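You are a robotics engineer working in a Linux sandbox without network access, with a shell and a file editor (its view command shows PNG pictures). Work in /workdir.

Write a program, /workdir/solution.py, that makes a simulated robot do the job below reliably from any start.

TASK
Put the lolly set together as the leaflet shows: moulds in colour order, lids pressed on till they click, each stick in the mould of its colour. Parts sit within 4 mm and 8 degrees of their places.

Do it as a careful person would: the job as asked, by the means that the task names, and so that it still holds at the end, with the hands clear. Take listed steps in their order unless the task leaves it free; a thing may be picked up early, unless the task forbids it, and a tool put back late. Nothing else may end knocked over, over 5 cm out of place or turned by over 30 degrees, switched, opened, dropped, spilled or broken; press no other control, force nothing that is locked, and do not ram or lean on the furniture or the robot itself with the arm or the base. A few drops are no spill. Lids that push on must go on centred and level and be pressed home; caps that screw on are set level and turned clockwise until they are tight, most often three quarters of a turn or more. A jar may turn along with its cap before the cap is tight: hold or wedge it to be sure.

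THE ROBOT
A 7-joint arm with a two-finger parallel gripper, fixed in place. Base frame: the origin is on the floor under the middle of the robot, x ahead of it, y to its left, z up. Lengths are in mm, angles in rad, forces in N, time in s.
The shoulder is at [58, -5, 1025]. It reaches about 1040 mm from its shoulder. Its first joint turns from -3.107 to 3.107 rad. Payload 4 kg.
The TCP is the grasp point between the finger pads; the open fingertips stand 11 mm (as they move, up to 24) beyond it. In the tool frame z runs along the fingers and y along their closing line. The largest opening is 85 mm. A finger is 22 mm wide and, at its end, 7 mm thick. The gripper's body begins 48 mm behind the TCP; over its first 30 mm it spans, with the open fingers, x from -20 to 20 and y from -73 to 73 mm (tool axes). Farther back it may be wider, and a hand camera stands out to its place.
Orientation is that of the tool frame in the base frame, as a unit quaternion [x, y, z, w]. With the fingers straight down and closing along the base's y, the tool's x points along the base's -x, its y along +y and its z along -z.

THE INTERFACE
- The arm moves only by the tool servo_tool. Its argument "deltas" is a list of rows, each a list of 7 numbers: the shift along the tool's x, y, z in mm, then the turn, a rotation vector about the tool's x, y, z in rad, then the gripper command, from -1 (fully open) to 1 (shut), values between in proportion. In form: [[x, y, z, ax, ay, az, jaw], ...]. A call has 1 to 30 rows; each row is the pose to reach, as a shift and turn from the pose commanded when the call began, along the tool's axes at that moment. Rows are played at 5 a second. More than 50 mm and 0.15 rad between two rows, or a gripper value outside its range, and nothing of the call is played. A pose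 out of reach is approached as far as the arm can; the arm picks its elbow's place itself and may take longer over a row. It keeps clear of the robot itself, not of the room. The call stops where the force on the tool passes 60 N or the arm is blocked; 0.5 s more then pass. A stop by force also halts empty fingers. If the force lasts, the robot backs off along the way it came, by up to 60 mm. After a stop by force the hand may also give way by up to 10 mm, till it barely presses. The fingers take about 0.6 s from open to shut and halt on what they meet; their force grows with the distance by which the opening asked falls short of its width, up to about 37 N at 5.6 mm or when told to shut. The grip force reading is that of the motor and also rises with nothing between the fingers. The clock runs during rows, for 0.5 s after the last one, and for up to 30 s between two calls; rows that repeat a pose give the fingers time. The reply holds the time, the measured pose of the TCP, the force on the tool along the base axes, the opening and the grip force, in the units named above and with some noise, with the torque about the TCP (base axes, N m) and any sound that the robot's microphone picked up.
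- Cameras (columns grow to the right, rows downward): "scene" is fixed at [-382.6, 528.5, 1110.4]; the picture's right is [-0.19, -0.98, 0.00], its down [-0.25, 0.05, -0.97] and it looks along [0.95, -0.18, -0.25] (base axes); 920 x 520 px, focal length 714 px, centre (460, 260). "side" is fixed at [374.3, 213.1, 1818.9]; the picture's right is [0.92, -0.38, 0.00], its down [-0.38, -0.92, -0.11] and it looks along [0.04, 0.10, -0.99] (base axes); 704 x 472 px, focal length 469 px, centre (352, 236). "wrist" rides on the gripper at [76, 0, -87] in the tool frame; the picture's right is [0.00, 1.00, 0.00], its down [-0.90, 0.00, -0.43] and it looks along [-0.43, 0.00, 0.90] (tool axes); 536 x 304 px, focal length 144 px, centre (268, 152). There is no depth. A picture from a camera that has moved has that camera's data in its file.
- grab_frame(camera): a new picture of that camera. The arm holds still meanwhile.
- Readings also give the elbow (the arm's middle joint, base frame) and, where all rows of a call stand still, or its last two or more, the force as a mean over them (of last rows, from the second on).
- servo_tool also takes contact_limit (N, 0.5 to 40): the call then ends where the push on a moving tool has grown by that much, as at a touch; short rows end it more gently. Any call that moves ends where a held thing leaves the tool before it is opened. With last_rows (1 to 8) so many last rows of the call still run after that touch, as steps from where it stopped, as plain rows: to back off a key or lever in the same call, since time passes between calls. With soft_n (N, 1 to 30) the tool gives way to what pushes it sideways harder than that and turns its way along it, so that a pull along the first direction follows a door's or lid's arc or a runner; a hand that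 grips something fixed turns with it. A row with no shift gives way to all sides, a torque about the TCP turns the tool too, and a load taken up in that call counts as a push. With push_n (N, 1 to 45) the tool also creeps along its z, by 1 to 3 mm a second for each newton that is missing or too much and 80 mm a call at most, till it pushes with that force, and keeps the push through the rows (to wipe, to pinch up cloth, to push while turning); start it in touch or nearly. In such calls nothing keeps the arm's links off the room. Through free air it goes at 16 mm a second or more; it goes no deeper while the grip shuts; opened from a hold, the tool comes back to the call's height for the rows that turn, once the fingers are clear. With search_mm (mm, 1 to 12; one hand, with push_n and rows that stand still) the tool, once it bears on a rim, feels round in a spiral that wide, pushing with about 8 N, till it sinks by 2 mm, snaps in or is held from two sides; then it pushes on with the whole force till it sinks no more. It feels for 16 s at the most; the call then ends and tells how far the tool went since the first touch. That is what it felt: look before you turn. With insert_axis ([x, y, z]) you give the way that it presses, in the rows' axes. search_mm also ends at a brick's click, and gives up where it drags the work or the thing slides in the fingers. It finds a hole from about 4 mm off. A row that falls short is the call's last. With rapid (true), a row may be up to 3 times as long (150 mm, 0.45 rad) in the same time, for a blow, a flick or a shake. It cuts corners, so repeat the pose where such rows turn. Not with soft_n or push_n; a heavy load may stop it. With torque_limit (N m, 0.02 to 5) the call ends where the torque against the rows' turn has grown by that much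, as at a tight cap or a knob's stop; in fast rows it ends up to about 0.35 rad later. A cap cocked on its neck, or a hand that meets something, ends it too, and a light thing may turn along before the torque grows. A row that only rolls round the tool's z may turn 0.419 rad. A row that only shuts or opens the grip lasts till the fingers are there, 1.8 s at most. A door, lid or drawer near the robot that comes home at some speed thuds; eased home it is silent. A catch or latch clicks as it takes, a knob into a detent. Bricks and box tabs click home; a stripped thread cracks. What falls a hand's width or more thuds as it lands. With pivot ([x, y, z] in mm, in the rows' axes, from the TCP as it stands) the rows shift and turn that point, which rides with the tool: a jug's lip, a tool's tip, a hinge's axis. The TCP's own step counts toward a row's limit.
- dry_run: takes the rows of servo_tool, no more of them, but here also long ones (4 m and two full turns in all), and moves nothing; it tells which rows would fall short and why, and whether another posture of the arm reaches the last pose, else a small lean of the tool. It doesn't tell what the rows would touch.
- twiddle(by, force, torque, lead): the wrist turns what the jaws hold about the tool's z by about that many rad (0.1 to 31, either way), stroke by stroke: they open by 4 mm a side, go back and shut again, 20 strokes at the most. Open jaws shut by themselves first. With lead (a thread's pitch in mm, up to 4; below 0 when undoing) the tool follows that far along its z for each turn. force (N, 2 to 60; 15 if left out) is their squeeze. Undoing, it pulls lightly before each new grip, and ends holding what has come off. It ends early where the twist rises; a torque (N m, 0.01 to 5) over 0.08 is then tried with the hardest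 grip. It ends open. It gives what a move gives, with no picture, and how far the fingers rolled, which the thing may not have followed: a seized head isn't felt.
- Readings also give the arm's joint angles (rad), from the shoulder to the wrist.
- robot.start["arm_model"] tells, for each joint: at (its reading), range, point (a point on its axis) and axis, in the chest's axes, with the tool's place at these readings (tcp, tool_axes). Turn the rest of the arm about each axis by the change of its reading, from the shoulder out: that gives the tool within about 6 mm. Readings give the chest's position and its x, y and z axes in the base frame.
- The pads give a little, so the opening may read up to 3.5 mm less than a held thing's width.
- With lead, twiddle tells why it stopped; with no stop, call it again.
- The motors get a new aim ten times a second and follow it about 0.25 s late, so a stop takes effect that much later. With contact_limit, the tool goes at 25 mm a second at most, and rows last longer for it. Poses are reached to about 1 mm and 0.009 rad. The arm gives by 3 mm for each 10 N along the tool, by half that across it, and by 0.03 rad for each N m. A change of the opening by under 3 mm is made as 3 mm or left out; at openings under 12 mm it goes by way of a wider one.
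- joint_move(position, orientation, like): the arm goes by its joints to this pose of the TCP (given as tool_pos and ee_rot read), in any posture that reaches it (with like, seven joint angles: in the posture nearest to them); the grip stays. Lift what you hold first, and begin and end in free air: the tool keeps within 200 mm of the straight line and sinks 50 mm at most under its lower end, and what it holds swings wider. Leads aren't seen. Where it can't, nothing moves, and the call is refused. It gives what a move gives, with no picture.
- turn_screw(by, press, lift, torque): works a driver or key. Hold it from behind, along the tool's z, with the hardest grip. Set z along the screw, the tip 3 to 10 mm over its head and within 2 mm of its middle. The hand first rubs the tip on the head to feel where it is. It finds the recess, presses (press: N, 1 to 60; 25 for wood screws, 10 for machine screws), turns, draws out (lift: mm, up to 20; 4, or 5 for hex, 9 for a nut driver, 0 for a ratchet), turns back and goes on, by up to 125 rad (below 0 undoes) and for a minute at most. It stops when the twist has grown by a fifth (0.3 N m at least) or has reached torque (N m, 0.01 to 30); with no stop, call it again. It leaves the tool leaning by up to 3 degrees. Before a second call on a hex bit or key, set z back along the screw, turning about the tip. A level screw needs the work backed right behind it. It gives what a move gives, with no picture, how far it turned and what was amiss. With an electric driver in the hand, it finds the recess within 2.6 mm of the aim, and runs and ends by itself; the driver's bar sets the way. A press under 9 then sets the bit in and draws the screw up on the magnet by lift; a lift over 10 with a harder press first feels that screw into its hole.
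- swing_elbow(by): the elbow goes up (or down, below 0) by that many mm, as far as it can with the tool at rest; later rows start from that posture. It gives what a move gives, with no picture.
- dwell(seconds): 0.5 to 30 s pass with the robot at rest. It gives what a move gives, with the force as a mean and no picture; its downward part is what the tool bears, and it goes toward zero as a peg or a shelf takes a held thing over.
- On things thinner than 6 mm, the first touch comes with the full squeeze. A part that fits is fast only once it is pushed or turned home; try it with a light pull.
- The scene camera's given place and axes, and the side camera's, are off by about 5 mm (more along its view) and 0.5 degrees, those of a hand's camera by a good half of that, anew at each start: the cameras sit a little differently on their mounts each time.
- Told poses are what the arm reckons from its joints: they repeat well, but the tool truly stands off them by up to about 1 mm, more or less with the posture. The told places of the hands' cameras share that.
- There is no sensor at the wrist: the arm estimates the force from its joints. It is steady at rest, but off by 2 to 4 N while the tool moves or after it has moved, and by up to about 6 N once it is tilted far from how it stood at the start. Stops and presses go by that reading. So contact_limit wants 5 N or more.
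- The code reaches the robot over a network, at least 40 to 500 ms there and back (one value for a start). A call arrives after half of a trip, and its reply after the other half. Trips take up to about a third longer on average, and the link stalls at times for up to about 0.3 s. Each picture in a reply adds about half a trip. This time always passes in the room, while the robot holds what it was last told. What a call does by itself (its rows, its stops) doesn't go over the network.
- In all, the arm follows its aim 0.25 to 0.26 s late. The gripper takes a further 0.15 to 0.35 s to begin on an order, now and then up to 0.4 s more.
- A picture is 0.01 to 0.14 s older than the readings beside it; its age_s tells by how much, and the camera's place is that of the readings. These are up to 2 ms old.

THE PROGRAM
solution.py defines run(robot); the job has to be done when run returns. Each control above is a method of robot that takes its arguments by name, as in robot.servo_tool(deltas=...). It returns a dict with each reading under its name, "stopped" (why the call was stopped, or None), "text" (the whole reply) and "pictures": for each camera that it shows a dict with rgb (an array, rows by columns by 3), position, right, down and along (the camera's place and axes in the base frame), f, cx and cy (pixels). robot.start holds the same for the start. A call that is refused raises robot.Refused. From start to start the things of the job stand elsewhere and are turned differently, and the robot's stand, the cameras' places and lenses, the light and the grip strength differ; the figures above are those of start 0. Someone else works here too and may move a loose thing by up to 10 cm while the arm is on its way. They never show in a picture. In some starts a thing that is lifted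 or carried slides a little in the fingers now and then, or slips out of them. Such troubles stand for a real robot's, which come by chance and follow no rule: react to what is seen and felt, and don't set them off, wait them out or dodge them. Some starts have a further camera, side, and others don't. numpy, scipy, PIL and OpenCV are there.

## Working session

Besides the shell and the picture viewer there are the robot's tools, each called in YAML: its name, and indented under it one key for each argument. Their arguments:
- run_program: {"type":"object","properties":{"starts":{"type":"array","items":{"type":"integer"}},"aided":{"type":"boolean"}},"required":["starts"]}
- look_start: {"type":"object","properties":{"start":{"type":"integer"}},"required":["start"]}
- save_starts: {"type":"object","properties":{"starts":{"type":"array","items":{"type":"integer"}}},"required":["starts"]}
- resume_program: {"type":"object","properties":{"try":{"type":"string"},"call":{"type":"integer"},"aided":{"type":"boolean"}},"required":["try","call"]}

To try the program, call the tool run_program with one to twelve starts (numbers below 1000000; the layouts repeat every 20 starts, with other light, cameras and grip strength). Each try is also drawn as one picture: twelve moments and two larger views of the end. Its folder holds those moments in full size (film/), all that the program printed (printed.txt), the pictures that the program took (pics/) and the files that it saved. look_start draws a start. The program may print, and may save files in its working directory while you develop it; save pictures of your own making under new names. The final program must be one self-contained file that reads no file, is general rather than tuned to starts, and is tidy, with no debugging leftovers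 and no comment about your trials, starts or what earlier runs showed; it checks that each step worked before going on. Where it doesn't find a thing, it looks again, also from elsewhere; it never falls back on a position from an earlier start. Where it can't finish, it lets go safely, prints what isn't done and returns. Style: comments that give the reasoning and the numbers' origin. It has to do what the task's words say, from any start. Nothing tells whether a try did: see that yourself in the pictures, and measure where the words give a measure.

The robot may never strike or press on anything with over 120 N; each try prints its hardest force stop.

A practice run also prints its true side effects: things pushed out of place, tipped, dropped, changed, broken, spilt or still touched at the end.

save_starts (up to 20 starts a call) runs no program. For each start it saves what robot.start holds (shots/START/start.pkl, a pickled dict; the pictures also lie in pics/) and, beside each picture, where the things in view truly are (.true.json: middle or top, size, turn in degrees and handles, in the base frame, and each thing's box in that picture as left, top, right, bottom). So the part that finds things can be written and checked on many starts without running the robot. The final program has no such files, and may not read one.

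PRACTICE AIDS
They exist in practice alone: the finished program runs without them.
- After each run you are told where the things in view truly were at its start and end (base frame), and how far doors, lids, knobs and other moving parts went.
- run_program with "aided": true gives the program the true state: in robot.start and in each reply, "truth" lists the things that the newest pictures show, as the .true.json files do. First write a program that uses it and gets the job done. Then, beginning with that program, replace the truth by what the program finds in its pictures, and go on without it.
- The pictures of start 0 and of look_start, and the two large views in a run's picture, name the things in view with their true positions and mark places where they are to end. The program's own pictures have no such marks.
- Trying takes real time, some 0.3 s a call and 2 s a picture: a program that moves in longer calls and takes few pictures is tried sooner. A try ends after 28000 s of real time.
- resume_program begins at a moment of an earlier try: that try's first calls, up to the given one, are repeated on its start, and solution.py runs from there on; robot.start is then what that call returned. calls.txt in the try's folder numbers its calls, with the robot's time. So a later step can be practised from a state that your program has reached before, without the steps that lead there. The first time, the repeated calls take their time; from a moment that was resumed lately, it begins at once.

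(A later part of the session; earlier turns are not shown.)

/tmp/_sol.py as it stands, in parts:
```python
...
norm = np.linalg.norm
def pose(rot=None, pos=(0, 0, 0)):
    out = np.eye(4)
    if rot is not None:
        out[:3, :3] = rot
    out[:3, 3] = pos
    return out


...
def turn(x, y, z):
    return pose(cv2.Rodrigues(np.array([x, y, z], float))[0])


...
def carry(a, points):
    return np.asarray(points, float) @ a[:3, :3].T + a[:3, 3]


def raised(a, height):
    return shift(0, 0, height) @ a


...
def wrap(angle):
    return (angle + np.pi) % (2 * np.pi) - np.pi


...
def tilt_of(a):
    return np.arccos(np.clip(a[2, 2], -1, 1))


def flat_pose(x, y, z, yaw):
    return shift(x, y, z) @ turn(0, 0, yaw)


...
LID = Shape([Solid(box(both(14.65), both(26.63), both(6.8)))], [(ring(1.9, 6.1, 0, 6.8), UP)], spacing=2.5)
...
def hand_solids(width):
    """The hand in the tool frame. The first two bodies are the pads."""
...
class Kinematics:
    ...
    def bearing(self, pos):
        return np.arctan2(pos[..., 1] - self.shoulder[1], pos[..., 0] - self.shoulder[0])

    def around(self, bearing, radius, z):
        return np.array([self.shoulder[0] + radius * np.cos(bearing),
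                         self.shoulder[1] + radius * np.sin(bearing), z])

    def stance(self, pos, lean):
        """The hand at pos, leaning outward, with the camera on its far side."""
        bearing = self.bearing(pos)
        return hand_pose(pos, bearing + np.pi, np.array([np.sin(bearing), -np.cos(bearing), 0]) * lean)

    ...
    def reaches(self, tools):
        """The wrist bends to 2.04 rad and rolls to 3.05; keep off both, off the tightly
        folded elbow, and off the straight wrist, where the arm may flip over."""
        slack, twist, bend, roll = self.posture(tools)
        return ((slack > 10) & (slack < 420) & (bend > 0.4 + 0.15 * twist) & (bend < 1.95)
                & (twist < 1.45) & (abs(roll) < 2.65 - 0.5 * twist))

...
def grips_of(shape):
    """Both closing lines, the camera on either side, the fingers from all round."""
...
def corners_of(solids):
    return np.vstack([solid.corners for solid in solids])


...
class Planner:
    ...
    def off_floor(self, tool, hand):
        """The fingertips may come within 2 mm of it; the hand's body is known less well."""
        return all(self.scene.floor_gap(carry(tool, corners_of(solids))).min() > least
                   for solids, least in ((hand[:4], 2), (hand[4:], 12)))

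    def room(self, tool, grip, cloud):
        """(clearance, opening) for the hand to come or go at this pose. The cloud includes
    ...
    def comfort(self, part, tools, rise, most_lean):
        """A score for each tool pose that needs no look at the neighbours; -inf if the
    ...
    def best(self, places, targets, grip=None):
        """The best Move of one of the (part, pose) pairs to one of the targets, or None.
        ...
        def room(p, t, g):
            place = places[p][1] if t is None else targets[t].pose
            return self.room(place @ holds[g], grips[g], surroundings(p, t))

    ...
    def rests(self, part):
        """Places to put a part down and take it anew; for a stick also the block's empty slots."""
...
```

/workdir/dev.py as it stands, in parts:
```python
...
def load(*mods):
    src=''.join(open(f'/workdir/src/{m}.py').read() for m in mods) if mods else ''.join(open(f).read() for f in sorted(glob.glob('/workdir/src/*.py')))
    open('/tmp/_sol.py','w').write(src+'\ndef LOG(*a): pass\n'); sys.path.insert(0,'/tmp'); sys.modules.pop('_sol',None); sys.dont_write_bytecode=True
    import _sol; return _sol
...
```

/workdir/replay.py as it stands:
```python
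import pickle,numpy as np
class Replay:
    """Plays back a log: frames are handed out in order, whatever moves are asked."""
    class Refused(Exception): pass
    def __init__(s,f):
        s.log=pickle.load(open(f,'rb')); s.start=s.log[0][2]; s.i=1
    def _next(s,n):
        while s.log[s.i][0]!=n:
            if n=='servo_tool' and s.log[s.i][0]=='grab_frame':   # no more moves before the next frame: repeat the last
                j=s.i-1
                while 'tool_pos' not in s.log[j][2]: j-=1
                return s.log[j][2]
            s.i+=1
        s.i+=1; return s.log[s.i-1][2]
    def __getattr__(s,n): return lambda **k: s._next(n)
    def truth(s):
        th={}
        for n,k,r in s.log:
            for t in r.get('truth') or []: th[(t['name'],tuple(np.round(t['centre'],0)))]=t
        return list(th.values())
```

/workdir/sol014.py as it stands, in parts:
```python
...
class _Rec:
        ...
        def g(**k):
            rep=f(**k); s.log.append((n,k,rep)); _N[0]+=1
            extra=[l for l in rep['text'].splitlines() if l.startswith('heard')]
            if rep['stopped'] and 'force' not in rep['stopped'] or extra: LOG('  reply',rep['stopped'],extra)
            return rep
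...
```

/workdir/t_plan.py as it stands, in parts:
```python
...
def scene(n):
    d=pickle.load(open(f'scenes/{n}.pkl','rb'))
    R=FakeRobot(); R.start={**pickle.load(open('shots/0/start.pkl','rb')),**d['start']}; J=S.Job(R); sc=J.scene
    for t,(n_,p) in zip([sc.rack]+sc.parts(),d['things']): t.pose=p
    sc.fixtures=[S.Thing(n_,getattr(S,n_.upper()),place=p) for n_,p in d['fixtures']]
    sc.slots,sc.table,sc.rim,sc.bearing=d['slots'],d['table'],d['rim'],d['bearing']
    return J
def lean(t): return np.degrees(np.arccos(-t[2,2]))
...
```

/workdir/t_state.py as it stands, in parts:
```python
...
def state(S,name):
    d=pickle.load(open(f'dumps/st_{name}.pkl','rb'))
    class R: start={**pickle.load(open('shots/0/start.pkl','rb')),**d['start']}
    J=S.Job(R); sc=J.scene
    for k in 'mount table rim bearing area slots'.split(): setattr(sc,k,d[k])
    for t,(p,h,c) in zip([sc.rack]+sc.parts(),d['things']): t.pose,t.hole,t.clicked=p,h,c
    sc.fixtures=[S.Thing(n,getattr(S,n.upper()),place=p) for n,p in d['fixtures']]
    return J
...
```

```bash
cd /workdir && cat > t1.py <<'E'
import dev,numpy as np,time
from t_state import state
S=dev.load()
J=state(S,'027_start322_142'); sc,P=J.scene,J.planner
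l=min((l for l in sc.lids if l.hole is None),key=lambda l:S.norm(l.pose[:2,3]-[620,-38])); l.pose=l.pose@S.UPTURN
R=P.rests(l)
T=lambda a:[r for r in R if abs(np.degrees(S.tilt_of(r.pose))-a)<5]
def d(r): return f'{r.pose[0,3]:.0f},{r.pose[1,3]:.0f}/{np.degrees(np.arctan2(r.pose[1,1],r.pose[0,1])):.0f}'
for a,b in ((180,90),(90,0)):
    print(a,b,[ (d(r),d(m.target),round(m.score,1)) for r in T(a) for m in [P.best([(l,r.pose)],T(b))] if m])
E
timeout 500 python t1.py
cat > t2.py <<'E'
import dev,numpy as np
from t_plan import S,scene
for n in range(20):
    J=scene(n); sc=J.scene; sh=sc.kin.shoulder
    W=sc.rim[(sc.rim[:,:2]@sh[:2]+sc.rim[:,2])<-300]
    H=S.corners_of(S.hand_solids(85))
    def over(t): 
        o=(S.carry(t,H)[:,:2]@W[:,:2].T+W[:,2]).max(0); return o
    right=np.argmax(W[:,:2]@[np.sin(sc.bearing),-np.cos(sc.bearing)])
    tours=[max(over(sc.kin.stance(sc.kin.around(sc.bearing+s+k,r,985),l))[right] for s,r,l in((-.7,630,.42),(-.75,420,.2))) for k in(0,-.17)]
    parts=max((p.pose[:2,3]@W[:,:2].T+W[:,2])[right] for p in sc.parts()); pa=max((p.pose[:2,3]@W[:,:2].T+W[:,2]).max() for p in sc.parts())
    print(n,len(W),'right wall at',round(W[right,:2]@sh[:2]+W[right,2]),'tour',np.round(tours),'parts',round(parts),round(pa),[(round(np.degrees(S.wrap(np.arctan2(w[1],w[0])-sc.bearing))),round(w[:2]@sh[:2]+w[2])) for w in sc.rim])
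E
timeout 200 python t2.py
```

```text
180 90 []
90 0 []
0 6 right wall at -602 tour [-101.  -27.] parts -153 -115 [(71, -660), (-41, -950), (13, -808), (-176, 405), (-174, 391), (-85, -602), (-110, -368), (125, -164), (94, -445)]
1 8 right wall at -660 tour [-95. -35.] parts -163 -98 [(-162, 310), (63, -957), (-27, -953), (-72, -699), (-77, -660), (110, -323), (107, -346), (21, -1106), (-1, -957)]
2 6 right wall at -596 tour [-154.  -77.] parts -176 -68 [(177, 309), (-93, -596), (87, -441), (44, -938), (-48, -959), (14, -1029), (-6, -964)]
3 5 right wall at -597 tour [-129.  -52.] parts -176 -37 [(-89, -597), (91, -440), (47, -948), (-44, -956), (-8, -973), (158, 113), (-179, 308)]
4 4 right wall at -757 tour [-353. -276.] parts -179 -120 [(81, -300), (76, -373), (-54, -955), (-25, -941), (172, 307), (-97, -757), (148, 219), (161, 289), (-161, 29), (-139, -228)]
5 5 right wall at -545 tour [-59.  18.] parts -162 -44 [(-87, -545), (93, -488), (49, -953), (-42, -950), (0, -982), (160, 143), (-176, 358)]
6 4 right wall at -643 tour [-154.  -79.] parts -164 24 [(-87, -643), (94, -337), (168, 293), (-41, -949), (17, -768), (-175, 346), (-177, 360)]
7 5 right wall at -547 tour [-73.   4.] parts -140 -140 [(-178, 308), (-89, -547), (92, -488), (47, -950), (-43, -957), (-5, -956)]
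8 5 right wall at -701 tour [-281. -204.] parts -178 -62 [(174, 309), (115, -130), (84, -345), (-51, -958), (-96, -701), (-143, -215), (0, -1026), (-15, -956)]
9 5 right wall at -600 tour [ 0. 50.] parts -2 -2 [(63, -957), (-10, -868), (6, -1019), (-178, 271), (-72, -600), (-138, 80), (109, -290), (107, -316), (-160, 299), (-165, 304)]
10 7 right wall at -558 tour [-99. -22.] parts -175 -95 [(96, -440), (52, -948), (0, -960), (-175, 308), (-172, 288), (-84, -603), (-91, -558), (-39, -954), (-17, -1010)]
11 6 right wall at -567 tour [-102.  -25.] parts -165 -32 [(110, -284), (-40, -953), (13, -869), (177, 298), (-175, 306), (-85, -606), (-90, -567), (76, -668), (96, -428)]
12 7 right wall at -504 tour [-53.  24.] parts -160 -62 [(88, -540), (43, -954), (-47, -957), (155, 74), (178, 308), (-92, -504), (-98, -460), (20, -1022), (1, -972)]
13 6 right wall at -544 tour [-98. -21.] parts -135 -29 [(-92, -544), (43, -953), (-47, -957), (-15, -1042), (167, 362), (98, -348), (86, -519), (179, 398), (177, 408)]
14 7 right wall at -697 tour [-181. -110.] parts -140 -30 [(-83, -697), (52, -958), (172, 270), (-173, 310), (115, -164), (96, -346), (-38, -954), (-18, -961), (26, -1110), (7, -1098)]
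15 5 right wall at -589 tour [-65.   4.] parts -168 -38 [(-172, 410), (3, -1036), (-37, -953), (-83, -589), (98, -442), (53, -957)]
16 7 right wall at -700 tour [-242. -165.] parts -163 -74 [(179, 308), (93, -317), (88, -346), (-46, -958), (-91, -700), (-114, -514), (7, -1010), (-9, -947)]
17 7 right wall at -651 tour [-100.  -37.] parts -186 -81 [(101, -387), (-34, -958), (-169, 257), (-168, 250), (-79, -651), (-110, -420), (4, -957), (38, -1019), (19, -1024)]
18 6 right wall at -696 tour [-248. -171.] parts -153 -35 [(-92, -696), (111, -142), (87, -344), (-47, -959), (175, 286), (-180, 232), (-20, -920), (38, -986), (-10, -983)]
19 7 right wall at -647 tour [-121.  -52.] parts -172 -83 [(-82, -647), (54, -944), (-37, -957), (-175, 338), (-172, 358), (98, -383), (95, -424), (34, -1070), (-5, -995)]
```

```bash
cd /workdir && python - <<'E'
import pickle,cv2,numpy as np
ims=[cv2.resize(pickle.load(open(f'shots/{n}/start.pkl','rb'))['pictures']['scene']['rgb'][:,:,::-1],(368,208),interpolation=cv2.INTER_AREA) for n in range(20)]
cv2.imwrite('v/a.jpg',np.vstack([np.hstack(ims[i:i+4]) for i in range(0,20,4)]))
E
```

```text
(no output)
```

View /workdir/v/a.jpg

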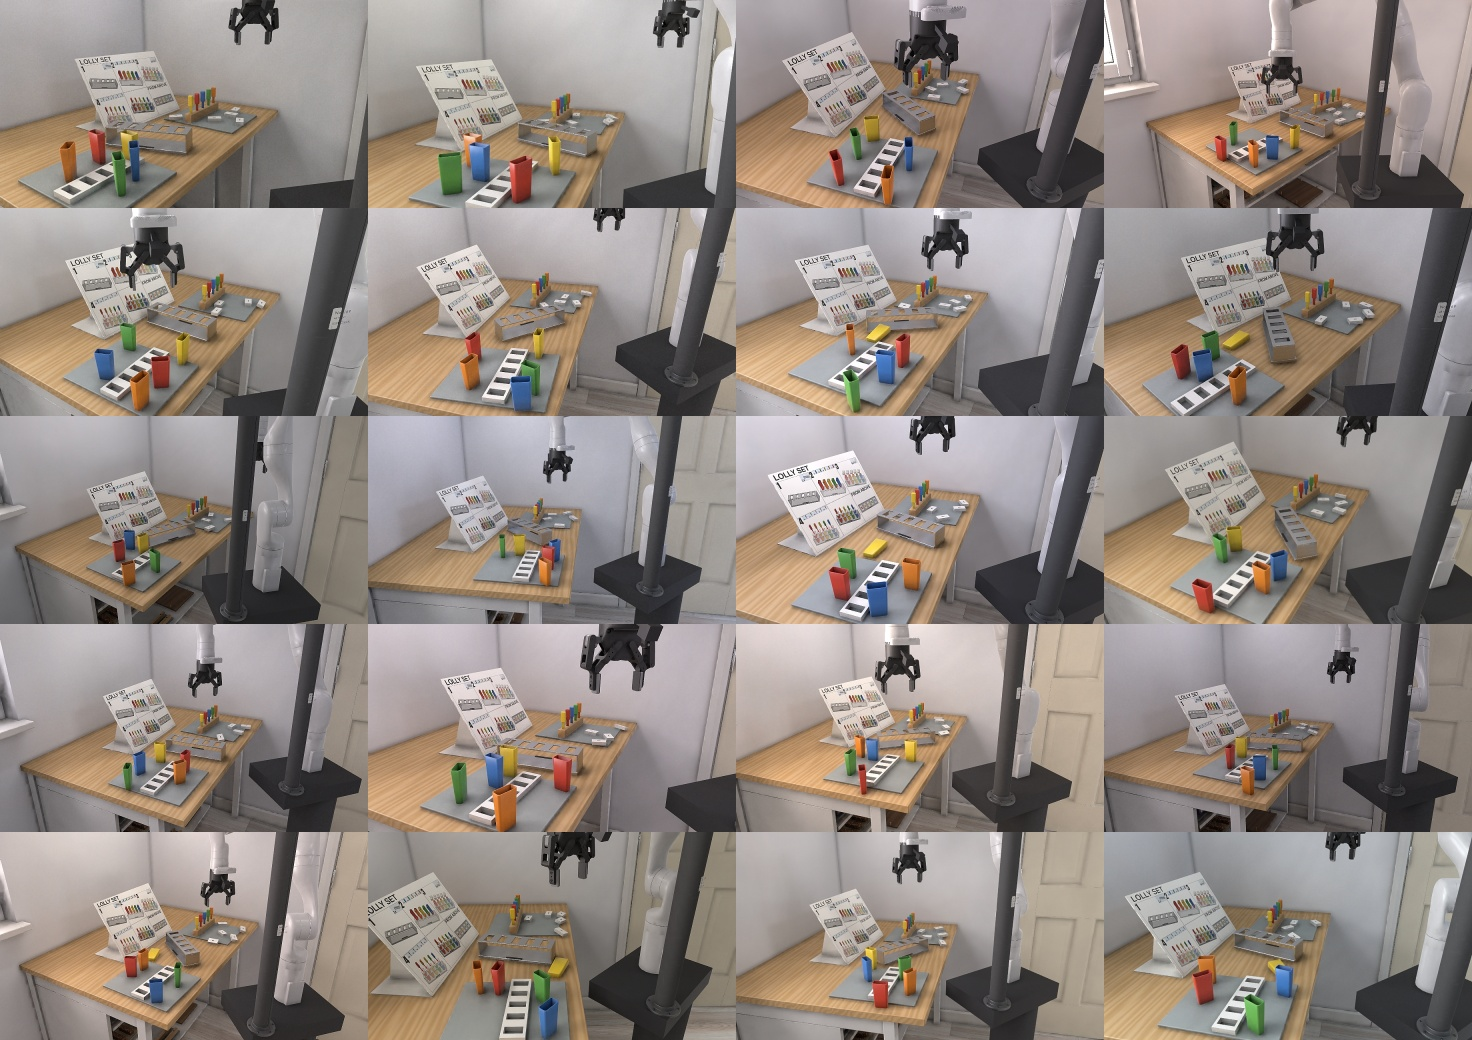

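```bash
cd /workdir && ls dumps | sed 's/_[0-9]*.pkl//' | sort | uniq -c | tr '\n' ' '; ls scenes -la | head -5; ls runs | tr '\n' ' '; grep -n "def wood" -A22 src/e_find.py; grep -n "def largest_patch" -A6 src/*.py; grep -l "scenes/" *.py
```

```text
      2 018_start27      16 018_start30      11 019_start30       1 first_017_start13.pkl       1 first_017_start14.pkl       1 first_017_start19.pkl       1 first_017_start4.pkl       1 first_018_start20.pkl       1 first_018_start21.pkl       1 first_018_start26.pkl       1 first_018_start27.pkl       1 first_018_start28.pkl       1 first_018_start30.pkl       1 first_018_start36.pkl       1 first_018_start37.pkl      28 st_022_start2141      20 st_027_start1029      10 st_027_start322 total 248
drwxr-xr-x  2 agent agent 4096 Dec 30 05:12 .
drwxr-xr-x 11 agent agent 4096 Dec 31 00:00 ..
-rw-r--r--  1 agent agent 8772 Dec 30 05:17 0.pkl
-rw-r--r--  1 agent agent 8768 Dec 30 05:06 1.pkl
002_start1 003_start0 004_start0 005_start0 005_start1 006_start13 006_start17 006_start19 006_start3 006_start4 006_start6 007_start0 008_start0 009_start0 010_start10 010_start12 010_start16 010_start2 010_start5 010_start7 010_start8 010_start9 011_start0 011_start1 011_start11 011_start13 011_start14 011_start15 011_start17 011_start18 011_start19 011_start3 011_start4 011_start6 012_start14 012_start17 012_start6 013_start2 013_start3 014_start10 014_start17 014_start19 014_start4 015_start0 015_start10 015_start19 015_start4 016_start0 017_start13 017_start14 017_start19 017_start4 018_start20 018_start21 018_start26 018_start27 018_start28 018_start30 018_start36 018_start37 019_start22 019_start23 019_start25 019_start26 019_start27 019_start28 019_start29 019_start30 020_start22 020_start30 020_start31 020_start32 020_start35 020_start38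 021_start38 022_start1040 022_start2141 022_start3242 022_start4343 022_start5444 022_start6545 022_start7646 022_start8747 025_start6545 026_start1433 026_start6545 026_start678907 026_start8747 027_start1029 027_start120 027_start1231 027_start322 027_start6545 027_start928 91:    def wood(self, z):
92-        """From 1 on bare wood to -1 off it; 0 where no picture shows the place."""
93-        return self.blend(z, lambda view, points: 2.0 * (view.labels(points) == WOOD) - 1)
94-
95-    def edges(self, z):
96-        """Edges as complex numbers at twice their normal's angle, so that dark-to-light
97-        and light-to-dark add up (the rack is shiny) while grain and clutter cancel."""
98-        def feature(view, points):
99-            along_x, along_y = np.gradient(sample(view.tones, view.pixels(points)), axis=(0, 1))
100-            slope = along_x + 1j * along_y
101-            return (slope ** 2).sum(2) / ((abs(slope) ** 2).sum(2) + 6.0 ** 2)
102-        return ndimage.gaussian_filter(self.blend(z, feature), 0.8)
103-
104-    def matches(self, image, points, weights, yaws, z, count=1, apart=20.0, spin=0):
105-        """The best (score, pose) of a pattern of weighted points, turned and shifted."""
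106-        size = [fft.next_fast_len(n + int(abs(points).max() * 1.5 / self.STEP)) for n in image.shape]
107-        spectrum = fft.fft2(image.astype(np.complex64), size)
108-        best, best_yaw = np.full(image.shape, -np.inf), np.zeros(image.shape)
109-        for yaw in yaws:
110-            cells = np.round(points[:, :2] @ turn(0, 0, yaw)[:2, :2].T / self.STEP).astype(int)
111-            kernel = np.zeros(size, np.complex64)
112-            np.add.at(kernel, tuple(cells.T), weights * np.exp(1j * spin * yaw))
113-            score = fft.ifft2(spectrum * fft.fft2(kernel).conj()).real[:image.shape[0], :image.shape[1]]
src/e_find.py:30:def largest_patch(mask):
src/e_find.py-31-    patches = ndimage.label(mask)[0]
src/e_find.py-32-    return mask & (patches == np.bincount(patches.ravel(), mask.ravel()).argmax())
src/e_find.py-33-
src/e_find.py-34-
src/e_find.py-35-def bodies(things):
src/e_find.py-36-    return [(thing.pose, thing.shape.solids) for thing in things]
t_plan.py
t_survey.py
```

```bash
cd /workdir && cat > t1.py <<'E'
import dev,numpy as np,time
from t_state import state
from t_plan import scene,S
for J in (state(S,'027_start322_142'),):
  sc,P=J.scene,J.planner
  l=min((l for l in sc.lids if l.hole is None),key=lambda l:S.norm(l.pose[:2,3]-[620,-38])); l.pose=l.pose@S.UPTURN
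  R=P.rests(l); G=S.grips_of(S.LID); H=np.array([g.hold for g in G])
  for r in R:
    tools=r.pose@H; lean=np.degrees(np.arccos(-tools[:,2,2].clip(-1,1)))
    c=P.comfort(l,tools,45,1.45); ok=np.isfinite(c)&(lean>36)&np.array([g.axis==1 for g in G])
    cloud=np.vstack([P.cloud(l),S.carry(r.pose,S.LID.skin)])
    good=[k for k in np.where(ok)[0] if P.room(tools[k],G[k],cloud)[0]>0]
    if good: print(r.pose[:2,3].round(),round(np.degrees(S.tilt_of(r.pose))),round(np.degrees(S.wrap(np.arctan2(r.pose[1,1],r.pose[0,1])-sc.kin.bearing(r.pose[:3,3])))),ok.sum(),sorted(set(lean[good].round().astype(int).tolist())))
E
timeout 500 python t1.py
```

```text
[698. -47.] 0 -176 40 [38]
[698. -47.] 0 -146 25 [38]
[334. 709.] 0 51 20 [38, 45]
[430. 493.] 0 157 40 [38]
[430. 493.] 0 -173 75 [38, 45]
[820. 237.] 0 133 25 [38]
[698. -47.] 90 -176 45 [38]
[698. -47.] 90 -146 25 [38]
[698. -47.] 90 4 40 [39]
[698. -47.] 90 34 25 [39]
[334. 709.] 90 51 20 [39, 45]
[334. 709.] 90 141 30 [39, 45]
[334. 709.] 90 -129 20 [38, 45]
[334. 709.] 90 -39 30 [38, 45]
[430. 493.] 90 37 15 [39]
[430. 493.] 90 157 40 [38]
[430. 493.] 90 -173 85 [38, 39, 45]
[430. 493.] 90 -143 15 [38]
[430. 493.] 90 -23 50 [39]
[430. 493.] 90 7 75 [38, 39, 45]
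[808. 233.] 90 -137 35 [38, 45]
[808. 233.] 90 -47 25 [38]
[808. 233.] 90 43 35 [39, 45]
[698. -47.] 180 -176 40 [38]
[698. -47.] 180 -146 25 [38]
[334. 709.] 180 51 20 [38, 45]
[430. 493.] 180 157 40 [38]
[430. 493.] 180 -173 75 [38, 45]
[820. 237.] 180 133 30 [38]
```

```bash
cd /workdir && cat > t1.py <<'E'
import dev,numpy as np,time
from t_plan import scene,S
J=scene(2); sc,P=J.scene,J.planner; kin=sc.kin
G=[g for g in S.grips_of(S.LID) if g.axis==1]; H=np.array([g.hold for g in G]); sc.fixtures=[]
for name,way,h in (('flat',S.UPTURN,6.8),('edge',S.turn(0,np.pi/2,0),14.65)):
  print(name,'cols: yaw rel. bearing 0..345 step 15; cell: max lean camera-top/camera-under')
  for r in range(360,860,40):
    row=''
    for a in range(0,180,15):
        place=S.flat_pose(*kin.around(0.6,r,740+h),0.6+np.radians(a))@way; T=place@H
        lean=np.degrees(np.arccos(-T[:,2,2].clip(-1,1))); ok=kin.reaches(T)&kin.reaches(S.raised(T,45))&(lean>30)
        ok&=np.array([o and P.off_floor(t,S.hand_solids(53)) for t,o in zip(T,ok)])
        top=T[:,2,0]>0
        row+=' %2.0f/%2.0f'%(max(lean[ok&top],default=0),max(lean[ok&~top],default=0))
    print(r,row)
E
timeout 500 python t1.py
```

```text
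flat cols: yaw rel. bearing 0..345 step 15; cell: max lean camera-top/camera-under
360   0/38  0/38  0/38  0/38  0/38  0/38  0/38  0/38  0/38  0/38  0/38  0/38
400   0/38  0/38  0/38  0/38  0/38  0/38  0/38  0/38  0/38  0/38  0/38  0/38
440   0/38  0/38  0/38  0/38  0/38  0/38  0/38  0/38  0/38  0/38  0/38  0/38
480   0/38  0/38  0/38  0/38  0/38  0/38  0/38  0/38  0/38  0/38  0/38  0/38
520   0/ 0  0/ 0  0/38  0/38  0/38 30/38 30/38 30/38  0/38  0/38  0/38  0/30
560   0/ 0  0/ 0  0/ 0  0/38 30/38 38/38 30/38 38/38 30/38  0/38  0/30  0/30
600   0/ 0  0/ 0  0/ 0  0/ 0 38/38 45/38 38/38 45/38 38/38  0/ 0  0/ 0  0/ 0
640   0/ 0  0/ 0  0/ 0 30/38 38/38 45/38 45/38 45/38 38/38 30/38  0/ 0  0/ 0
680   0/ 0  0/ 0  0/ 0 38/38 45/38 45/38 45/38 45/38 45/38 38/38  0/ 0  0/ 0
720   0/ 0  0/ 0  0/ 0 38/38 45/38 45/38  0/ 0 45/38 45/38 38/38  0/ 0  0/ 0
760   0/ 0  0/ 0 30/30 45/38 45/38  0/ 0  0/ 0  0/ 0 45/38 45/38 30/30  0/ 0
800  30/ 0 30/ 0 38/38 45/38 45/38  0/ 0  0/ 0  0/ 0 45/38 45/38 38/38 30/ 0
840  30/ 0 30/ 0 38/38 45/38  0/ 0  0/ 0  0/ 0  0/ 0  0/ 0 45/38 38/38 30/ 0
edge cols: yaw rel. bearing 0..345 step 15; cell: max lean camera-top/camera-under
360   0/45  0/45  0/45  0/45  0/45  0/45  0/45  0/45  0/45  0/45  0/45  0/45
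400   0/45  0/45  0/45  0/45  0/45  0/45  0/45  0/45  0/45  0/45  0/45  0/45
440   0/45  0/45  0/45  0/45  0/45  0/45  0/45  0/45  0/45  0/45  0/45  0/45
480   0/38  0/38  0/45  0/45  0/45  0/45  0/45  0/45  0/45  0/45  0/45  0/39
520   0/32  0/32  0/38  0/45  0/45  0/45 32/45  0/45  0/45  0/45  0/39  0/32
560   0/ 0  0/ 0  0/32  0/38 32/45 38/45 38/45 39/45 32/45  0/39  0/32  0/ 0
600   0/ 0  0/ 0  0/ 0  0/39 38/45 52/45 45/45 52/45 39/45  0/ 0  0/ 0  0/ 0
640   0/ 0  0/ 0  0/ 0 32/45 39/45 45/45 60/45 45/45 38/45 32/45  0/ 0  0/ 0
680   0/ 0  0/ 0  0/ 0 39/45 45/45 52/45 45/45 52/45 45/45 38/45  0/ 0  0/ 0
720   0/ 0  0/ 0  0/ 0 39/45 45/45 60/45  0/ 0 58/45 45/45 38/45  0/ 0  0/ 0
760   0/ 0  0/ 0 32/32 45/45 52/45  0/ 0  0/ 0  0/ 0 52/45 45/45 32/32  0/ 0
800   0/ 0  0/ 0 32/32 52/45 60/45  0/ 0  0/ 0  0/ 0 58/45 52/45 38/38  0/ 0
840  32/ 0 32/ 0 39/39 60/45  0/ 0  0/ 0  0/ 0  0/ 0  0/ 0 58/45 38/38 32/ 0
```

```bash
cd /workdir && cat t_mast.py | head -30; cat > t3.py <<'E'
import glob,pickle,numpy as np
for d in sorted(glob.glob('runs/02[0-7]*/log.pkl')+glob.glob('runs/019*/log.pkl')):
    L=pickle.load(open(d,'rb')); J=[(r['joint angles'][0],np.hypot(r['tool_pos'][0]-58,r['tool_pos'][1]+5),np.arctan2(r['tool_pos'][1]+5,r['tool_pos'][0]-58)) for n,k,r in L[3:] if 'joint angles' in r]
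    J=np.array(J); 
    bl=[(i,np.round(r['tool_pos']).tolist(),np.round(r['joint angles'],2).tolist()[:4]) for i,(n,k,r) in enumerate(L) if 'body' in (r.get('stopped') or '')]
    inner=J[J[:,1]<480]; outer=J[J[:,1]>=480]
    print(d[5:-8],'inner',inner[inner[:,2].argmax()].round(2),'outer',outer[outer[:,2].argmax()].round(2),bl[:3],flush=True)
E
timeout 550 python t3.py
```

```text
import pickle,numpy as np,glob,dev
from scipy.spatial.transform import Rotation as R
S=dev.load()
def fk(s,q):
    m=s['arm_model']; T=np.eye(4); pts=[]
    for a0,a,p,ax in zip(m['at'],q,m['point'],m['axis']):
        pts.append(S.carry(T,p)); T=T@S.shift(*p)@S.turn(*np.array(ax)*(a-a0))@S.shift(*-np.array(p))
    return np.array(pts+[S.carry(T,m['tcp'])])+s['chest position']
if __name__=='__main__':
    for n in (8747,1433):
        s=pickle.load(open(f'shots/{n}/start.pkl','rb')); k=S.Kinematics(s); q0=np.array(s['joint angles'])
        q1=np.array([0,0.12,0,1.63,0,1.09,0.0])
        print(n,[np.round(fk(s,q0+(q1-q0)*t)[[3,7]]).astype(int).tolist() for t in np.linspace(0,1,6)])
    for d in sorted(glob.glob('runs/0[12]*')):
        try: L=pickle.load(open(d+'/log.pkl','rb'))
        except Exception: continue
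        s=L[0][2]; best=(0,); nb=0; j1=0
        for i,(n,k,r) in enumerate(L):
            if 'joint angles' not in r: continue
            nb+="robot's body" in (r.get('stopped') or '')
            P=fk(s,r['joint angles']); b=np.arctan2(P[5,1],P[5,0]-60); j1=max(j1,abs(r['joint angles'][0]-b)) if i else j1
            best=max(best,(round(b,2),i,P[3].round().tolist(),P[5].round().tolist()))
        if nb or best[0]>1.62 or j1>1.2: print(d[5:],nb,best,'j1-b %.2f'%j1)
019_start22 inner [  1.6  425.02   1.62] outer [  1.36 635.4    1.57] []
019_start23 inner [  1.24 425.09   1.6 ] outer [  1.38 634.61   1.55] []
019_start25 inner [  1.28 424.54   1.65] outer [  1.4  634.94   1.6 ] []
019_start26 inner [  1.04 424.8    1.53] outer [  1.3  635.06   1.48] []
019_start27 inner [  1.59 425.6    1.66] outer [  1.53 634.76   1.61] []
019_start28 inner [  0.75 425.16   1.47] outer [  1.08 635.48   1.42] []
019_start29 inner [  1.25 425.68   1.39] outer [  1.29 635.86   1.34] []
019_start30 inner [  1.35 424.68   1.55] outer [  1.22 635.13   1.5 ] []
020_start22 inner [  1.38 424.85   1.61] outer [  1.42 634.42   1.56] []
020_start30 inner [  1.37 425.15   1.54] outer [  1.41 635.4    1.5 ] []
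020_start31 inner [  1.18 424.92   1.58] outer [  1.29 635.83   1.53] []
020_start32 inner [  1.46 424.39   1.73] outer [  1.53 634.52   1.68] []
020_start35 inner [  1.13 425.69   1.62] outer [  1.3  635.8    1.57] []
020_start38 inner [  1.08 426.2    1.41] outer [  1.3  514.97   1.43] []
022_start1040 inner [  1.23 424.72   1.62] outer [  1.34 635.11   1.57] []
022_start2141 inner [  1.25 425.28   1.5 ] outer [  1.34 634.35   1.45] []
022_start3242 inner [  1.35 424.28   1.59] outer [  1.4  634.66   1.54] []
022_start4343 inner [  0.99 425.15   1.54] outer [  1.45 541.37   1.5 ] []
022_start5444 inner [  0.92 425.19   1.39] outer [  1.07 635.78   1.34] []
022_start6545 inner [  1.69 425.14   1.64] outer [  1.56 635.02   1.59] [(1, [80.0, 367.0, 1091.0], [1.49, 0.13, -0.02, 1.57]), (2, [80.0, 367.0, 1091.0], [1.49, 0.13, -0.02, 1.57]), (3, [80.0, 367.0, 1091.0], [1.49, 0.13, -0.03, 1.57])]
022_start7646 inner [  1.   425.64   1.54] outer [  1.18 635.63   1.49] []Traceback (most recent call last):
  File "/workdir/t3.py", line 7, in <module>
    print(d[5:-8],'inner',inner[inner[:,2].argmax()].round(2),'outer',outer[outer[:,2].argmax()].round(2),bl[:3],flush=True)
                                                                            ~~~~~~~~~~~~~~~~~^^
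ValueError: attempt to get argmax of an empty sequence
```

```bash
cd /workdir && cat t_survey.py; sed -n 1,92p src/e_find.py
```

```text
import sys,time,numpy as np,dev,pickle,os
from replay import Replay
S=dev.load()
def ev(f):
    R=Replay(f); t0=time.process_time()
    arm=S.Arm(R); sc=S.Scene(R,arm)
    ft=sc.find_table
    def find_table():   # replay the recorded rounds whatever they were
        i=[k for k,(n,_,_) in enumerate(R.log) if n=='swing_elbow'][0]
        R.i=i-2; arm.take(R.log[i-2][2]); arm.aim=arm.at.copy(); sc.bearing=arm.kin.bearing(arm.at[:3,3])
        look=sc.look_from; o=np.percentile; b=sc.bearing
        nxt=arm.kin.bearing(np.array(R.log[i+1][2]['tool_pos']))-0.4
        S.np.percentile=lambda *a:np.zeros(1)
        try: ft()
        finally: S.np.percentile=o
    sc.find_table=find_table
    sc.first_survey()
    T=R.truth(); out=f'{f[5:16]} cpu {time.process_time()-t0:.0f}s'
    tr=[t for t in T if 'rack' in t['name']][0]
    off=sc.rack.pose[:3,3]-tr['centre']
    out+=f" rack off {off.round(1)} yaw {np.degrees(S.wrap(S.yaw_of(sc.rack.pose)-np.radians(tr['yaw']))):.1f}"
    for group,key in ((sc.moulds,'mould'),(sc.sticks,'stick'),(sc.lids,'lid')):
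        ds=[];ys=[];ts=[]
        for p in group:
            if p.pose is None: out+=' MISSING'; continue
            c=[t for t in T if key in t['name'] and (key=='lid' or p.name.split()[0] in t['name'])]
            t=min(c,key=lambda t:np.linalg.norm(p.pose[:3,3]-t['centre']))
            ds.append(np.linalg.norm(p.pose[:3,3]-t['centre']-off))
            ys.append(abs(np.degrees(S.wrap(2*(S.yaw_of(p.pose)-np.radians(t['yaw'])))/2))*(t['tilt']<60)); ts.append(abs(np.degrees(S.tilt_of(p.pose))-t['tilt']))
        out+=f" {key} {max(ds):.1f} y{max(ys):.0f} t{max(ts):.0f}"
    out+=f' fix {len(sc.fixtures)}'
    n=int(f.split('start')[1].split('/')[0])
    os.makedirs('scenes',exist_ok=True)
    pickle.dump(dict(start={k:v for k,v in R.start.items() if k!='pictures'},things=[(t.name,t.pose) for t in [sc.rack]+sc.parts()],fixtures=[(t.name,t.pose) for t in sc.fixtures],slots=sc.slots,table=sc.table,rim=sc.rim,bearing=sc.bearing),open(f'scenes/{n}.pkl','wb'))
    return out
if __name__=='__main__':
    from multiprocessing import Pool
    for o in Pool(2).imap(ev,sys.argv[1:]): print(o,flush=True)


# ----------------------------------------------------------------------------
# Finding things from several pictures, with no idea yet of where they are
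# ----------------------------------------------------------------------------

class Thing:
    def __init__(self, name, shape, label=GREY, place=None):
        self.name, self.shape, self.label, self.pose = name, shape, label, place
        self.hole = None  # the hole of the rack, once the part is home there
        self.clicked = False

    def distance(self, points):
        return self.shape.distance(carry(inverse(self.pose), points))

    def corners(self):
        return carry(self.pose, self.shape.corners)


def first(pair):
    return pair[0]


def middling(values):
    """The median of those that are known, else 0."""
    known = [value for value in values if np.isfinite(value)]
    return np.median(known) if known else 0.0


def largest_patch(mask):
    patches = ndimage.label(mask)[0]
    return mask & (patches == np.bincount(patches.ravel(), mask.ravel()).argmax())


def bodies(things):
    return [(thing.pose, thing.shape.solids) for thing in things]


def intrudes(shape, place, others):
    """Whether a thing at that place would be inside another, so that the find is false.
    Rack, holder and block have holes for their own kind of part."""
    points = carry(place, shape.skin)
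    for other in others:
        if shape is LID and other.shape is RACK:
            gaps = RACK.hull.distance(carry(inverse(other.pose), points))
        elif other.shape in (MOULD, STICK) or shape is LID:
            gaps = other.distance(points)
        else:
            continue
        if (gaps < -2.5).mean() > 0.08:
            return True
    return False


def table_height(views, kin, bearing, top):
    """The level plane on which the pictures agree best about what is wood."""
    turns, radii = np.meshgrid(bearing + np.linspace(-0.9, 0.9, 120), np.linspace(300, 900, 80))
    scores = {}
    for z in np.arange(top - 600, top - 120, 4.0):
        labels = [v.labels(kin.around(turns, radii, z + 0 * radii).transpose(1, 2, 0)) for v in views]
        pairs = [((a == WOOD) & (b != HAND), (b == WOOD) & (a != HAND)) for a, b in zip(labels, labels[1:])]
        scores[z] = sum((a & b).sum() for a, b in pairs) / (sum((a | b).sum() for a, b in pairs) + 100)
    return max(scores, key=scores.get)


class Plan:
    """The table as seen from straight above, pieced together from the pictures.
    Where one of the `screens` stands in a picture's way, that picture does not count."""

    STEP = 2.5

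    def __init__(self, views, area, screens=()):
        self.views = views
        self.screens = [carry(thing.pose, solid.corners) for thing in screens for solid in thing.shape.solids]
        spans = [np.arange(area[:, k].min(), area[:, k].max(), self.STEP) for k in (0, 1)]
        self.xy = np.stack(np.meshgrid(*spans, indexing="ij"), -1)

    def level(self, z):
        return np.dstack([self.xy, np.full(self.xy.shape[:2], z)])

    def blend(self, z, feature):
        """The mean of feature(view, points) at that height; nearer pictures count more."""
        points, total, weights = self.level(z), 0, 0
        screens = [np.maximum(corners, [-np.inf, -np.inf, z]) for corners in self.screens if corners[:, 2].max() > z + 5]
        for view in self.views:
            seen = (view.labels(points) != HAND) & (sample(view.cover(screens), view.pixels(points)) == 0)
            weight = seen * (300 / norm(points - view.eye[:3, 3], axis=2)) ** 3
            total, weights = total + weight * feature(view, points), weights + weight
        return total / (weights + 1e-4)

    def wood(self, z):
        """From 1 on bare wood to -1 off it; 0 where no picture shows the place."""
```

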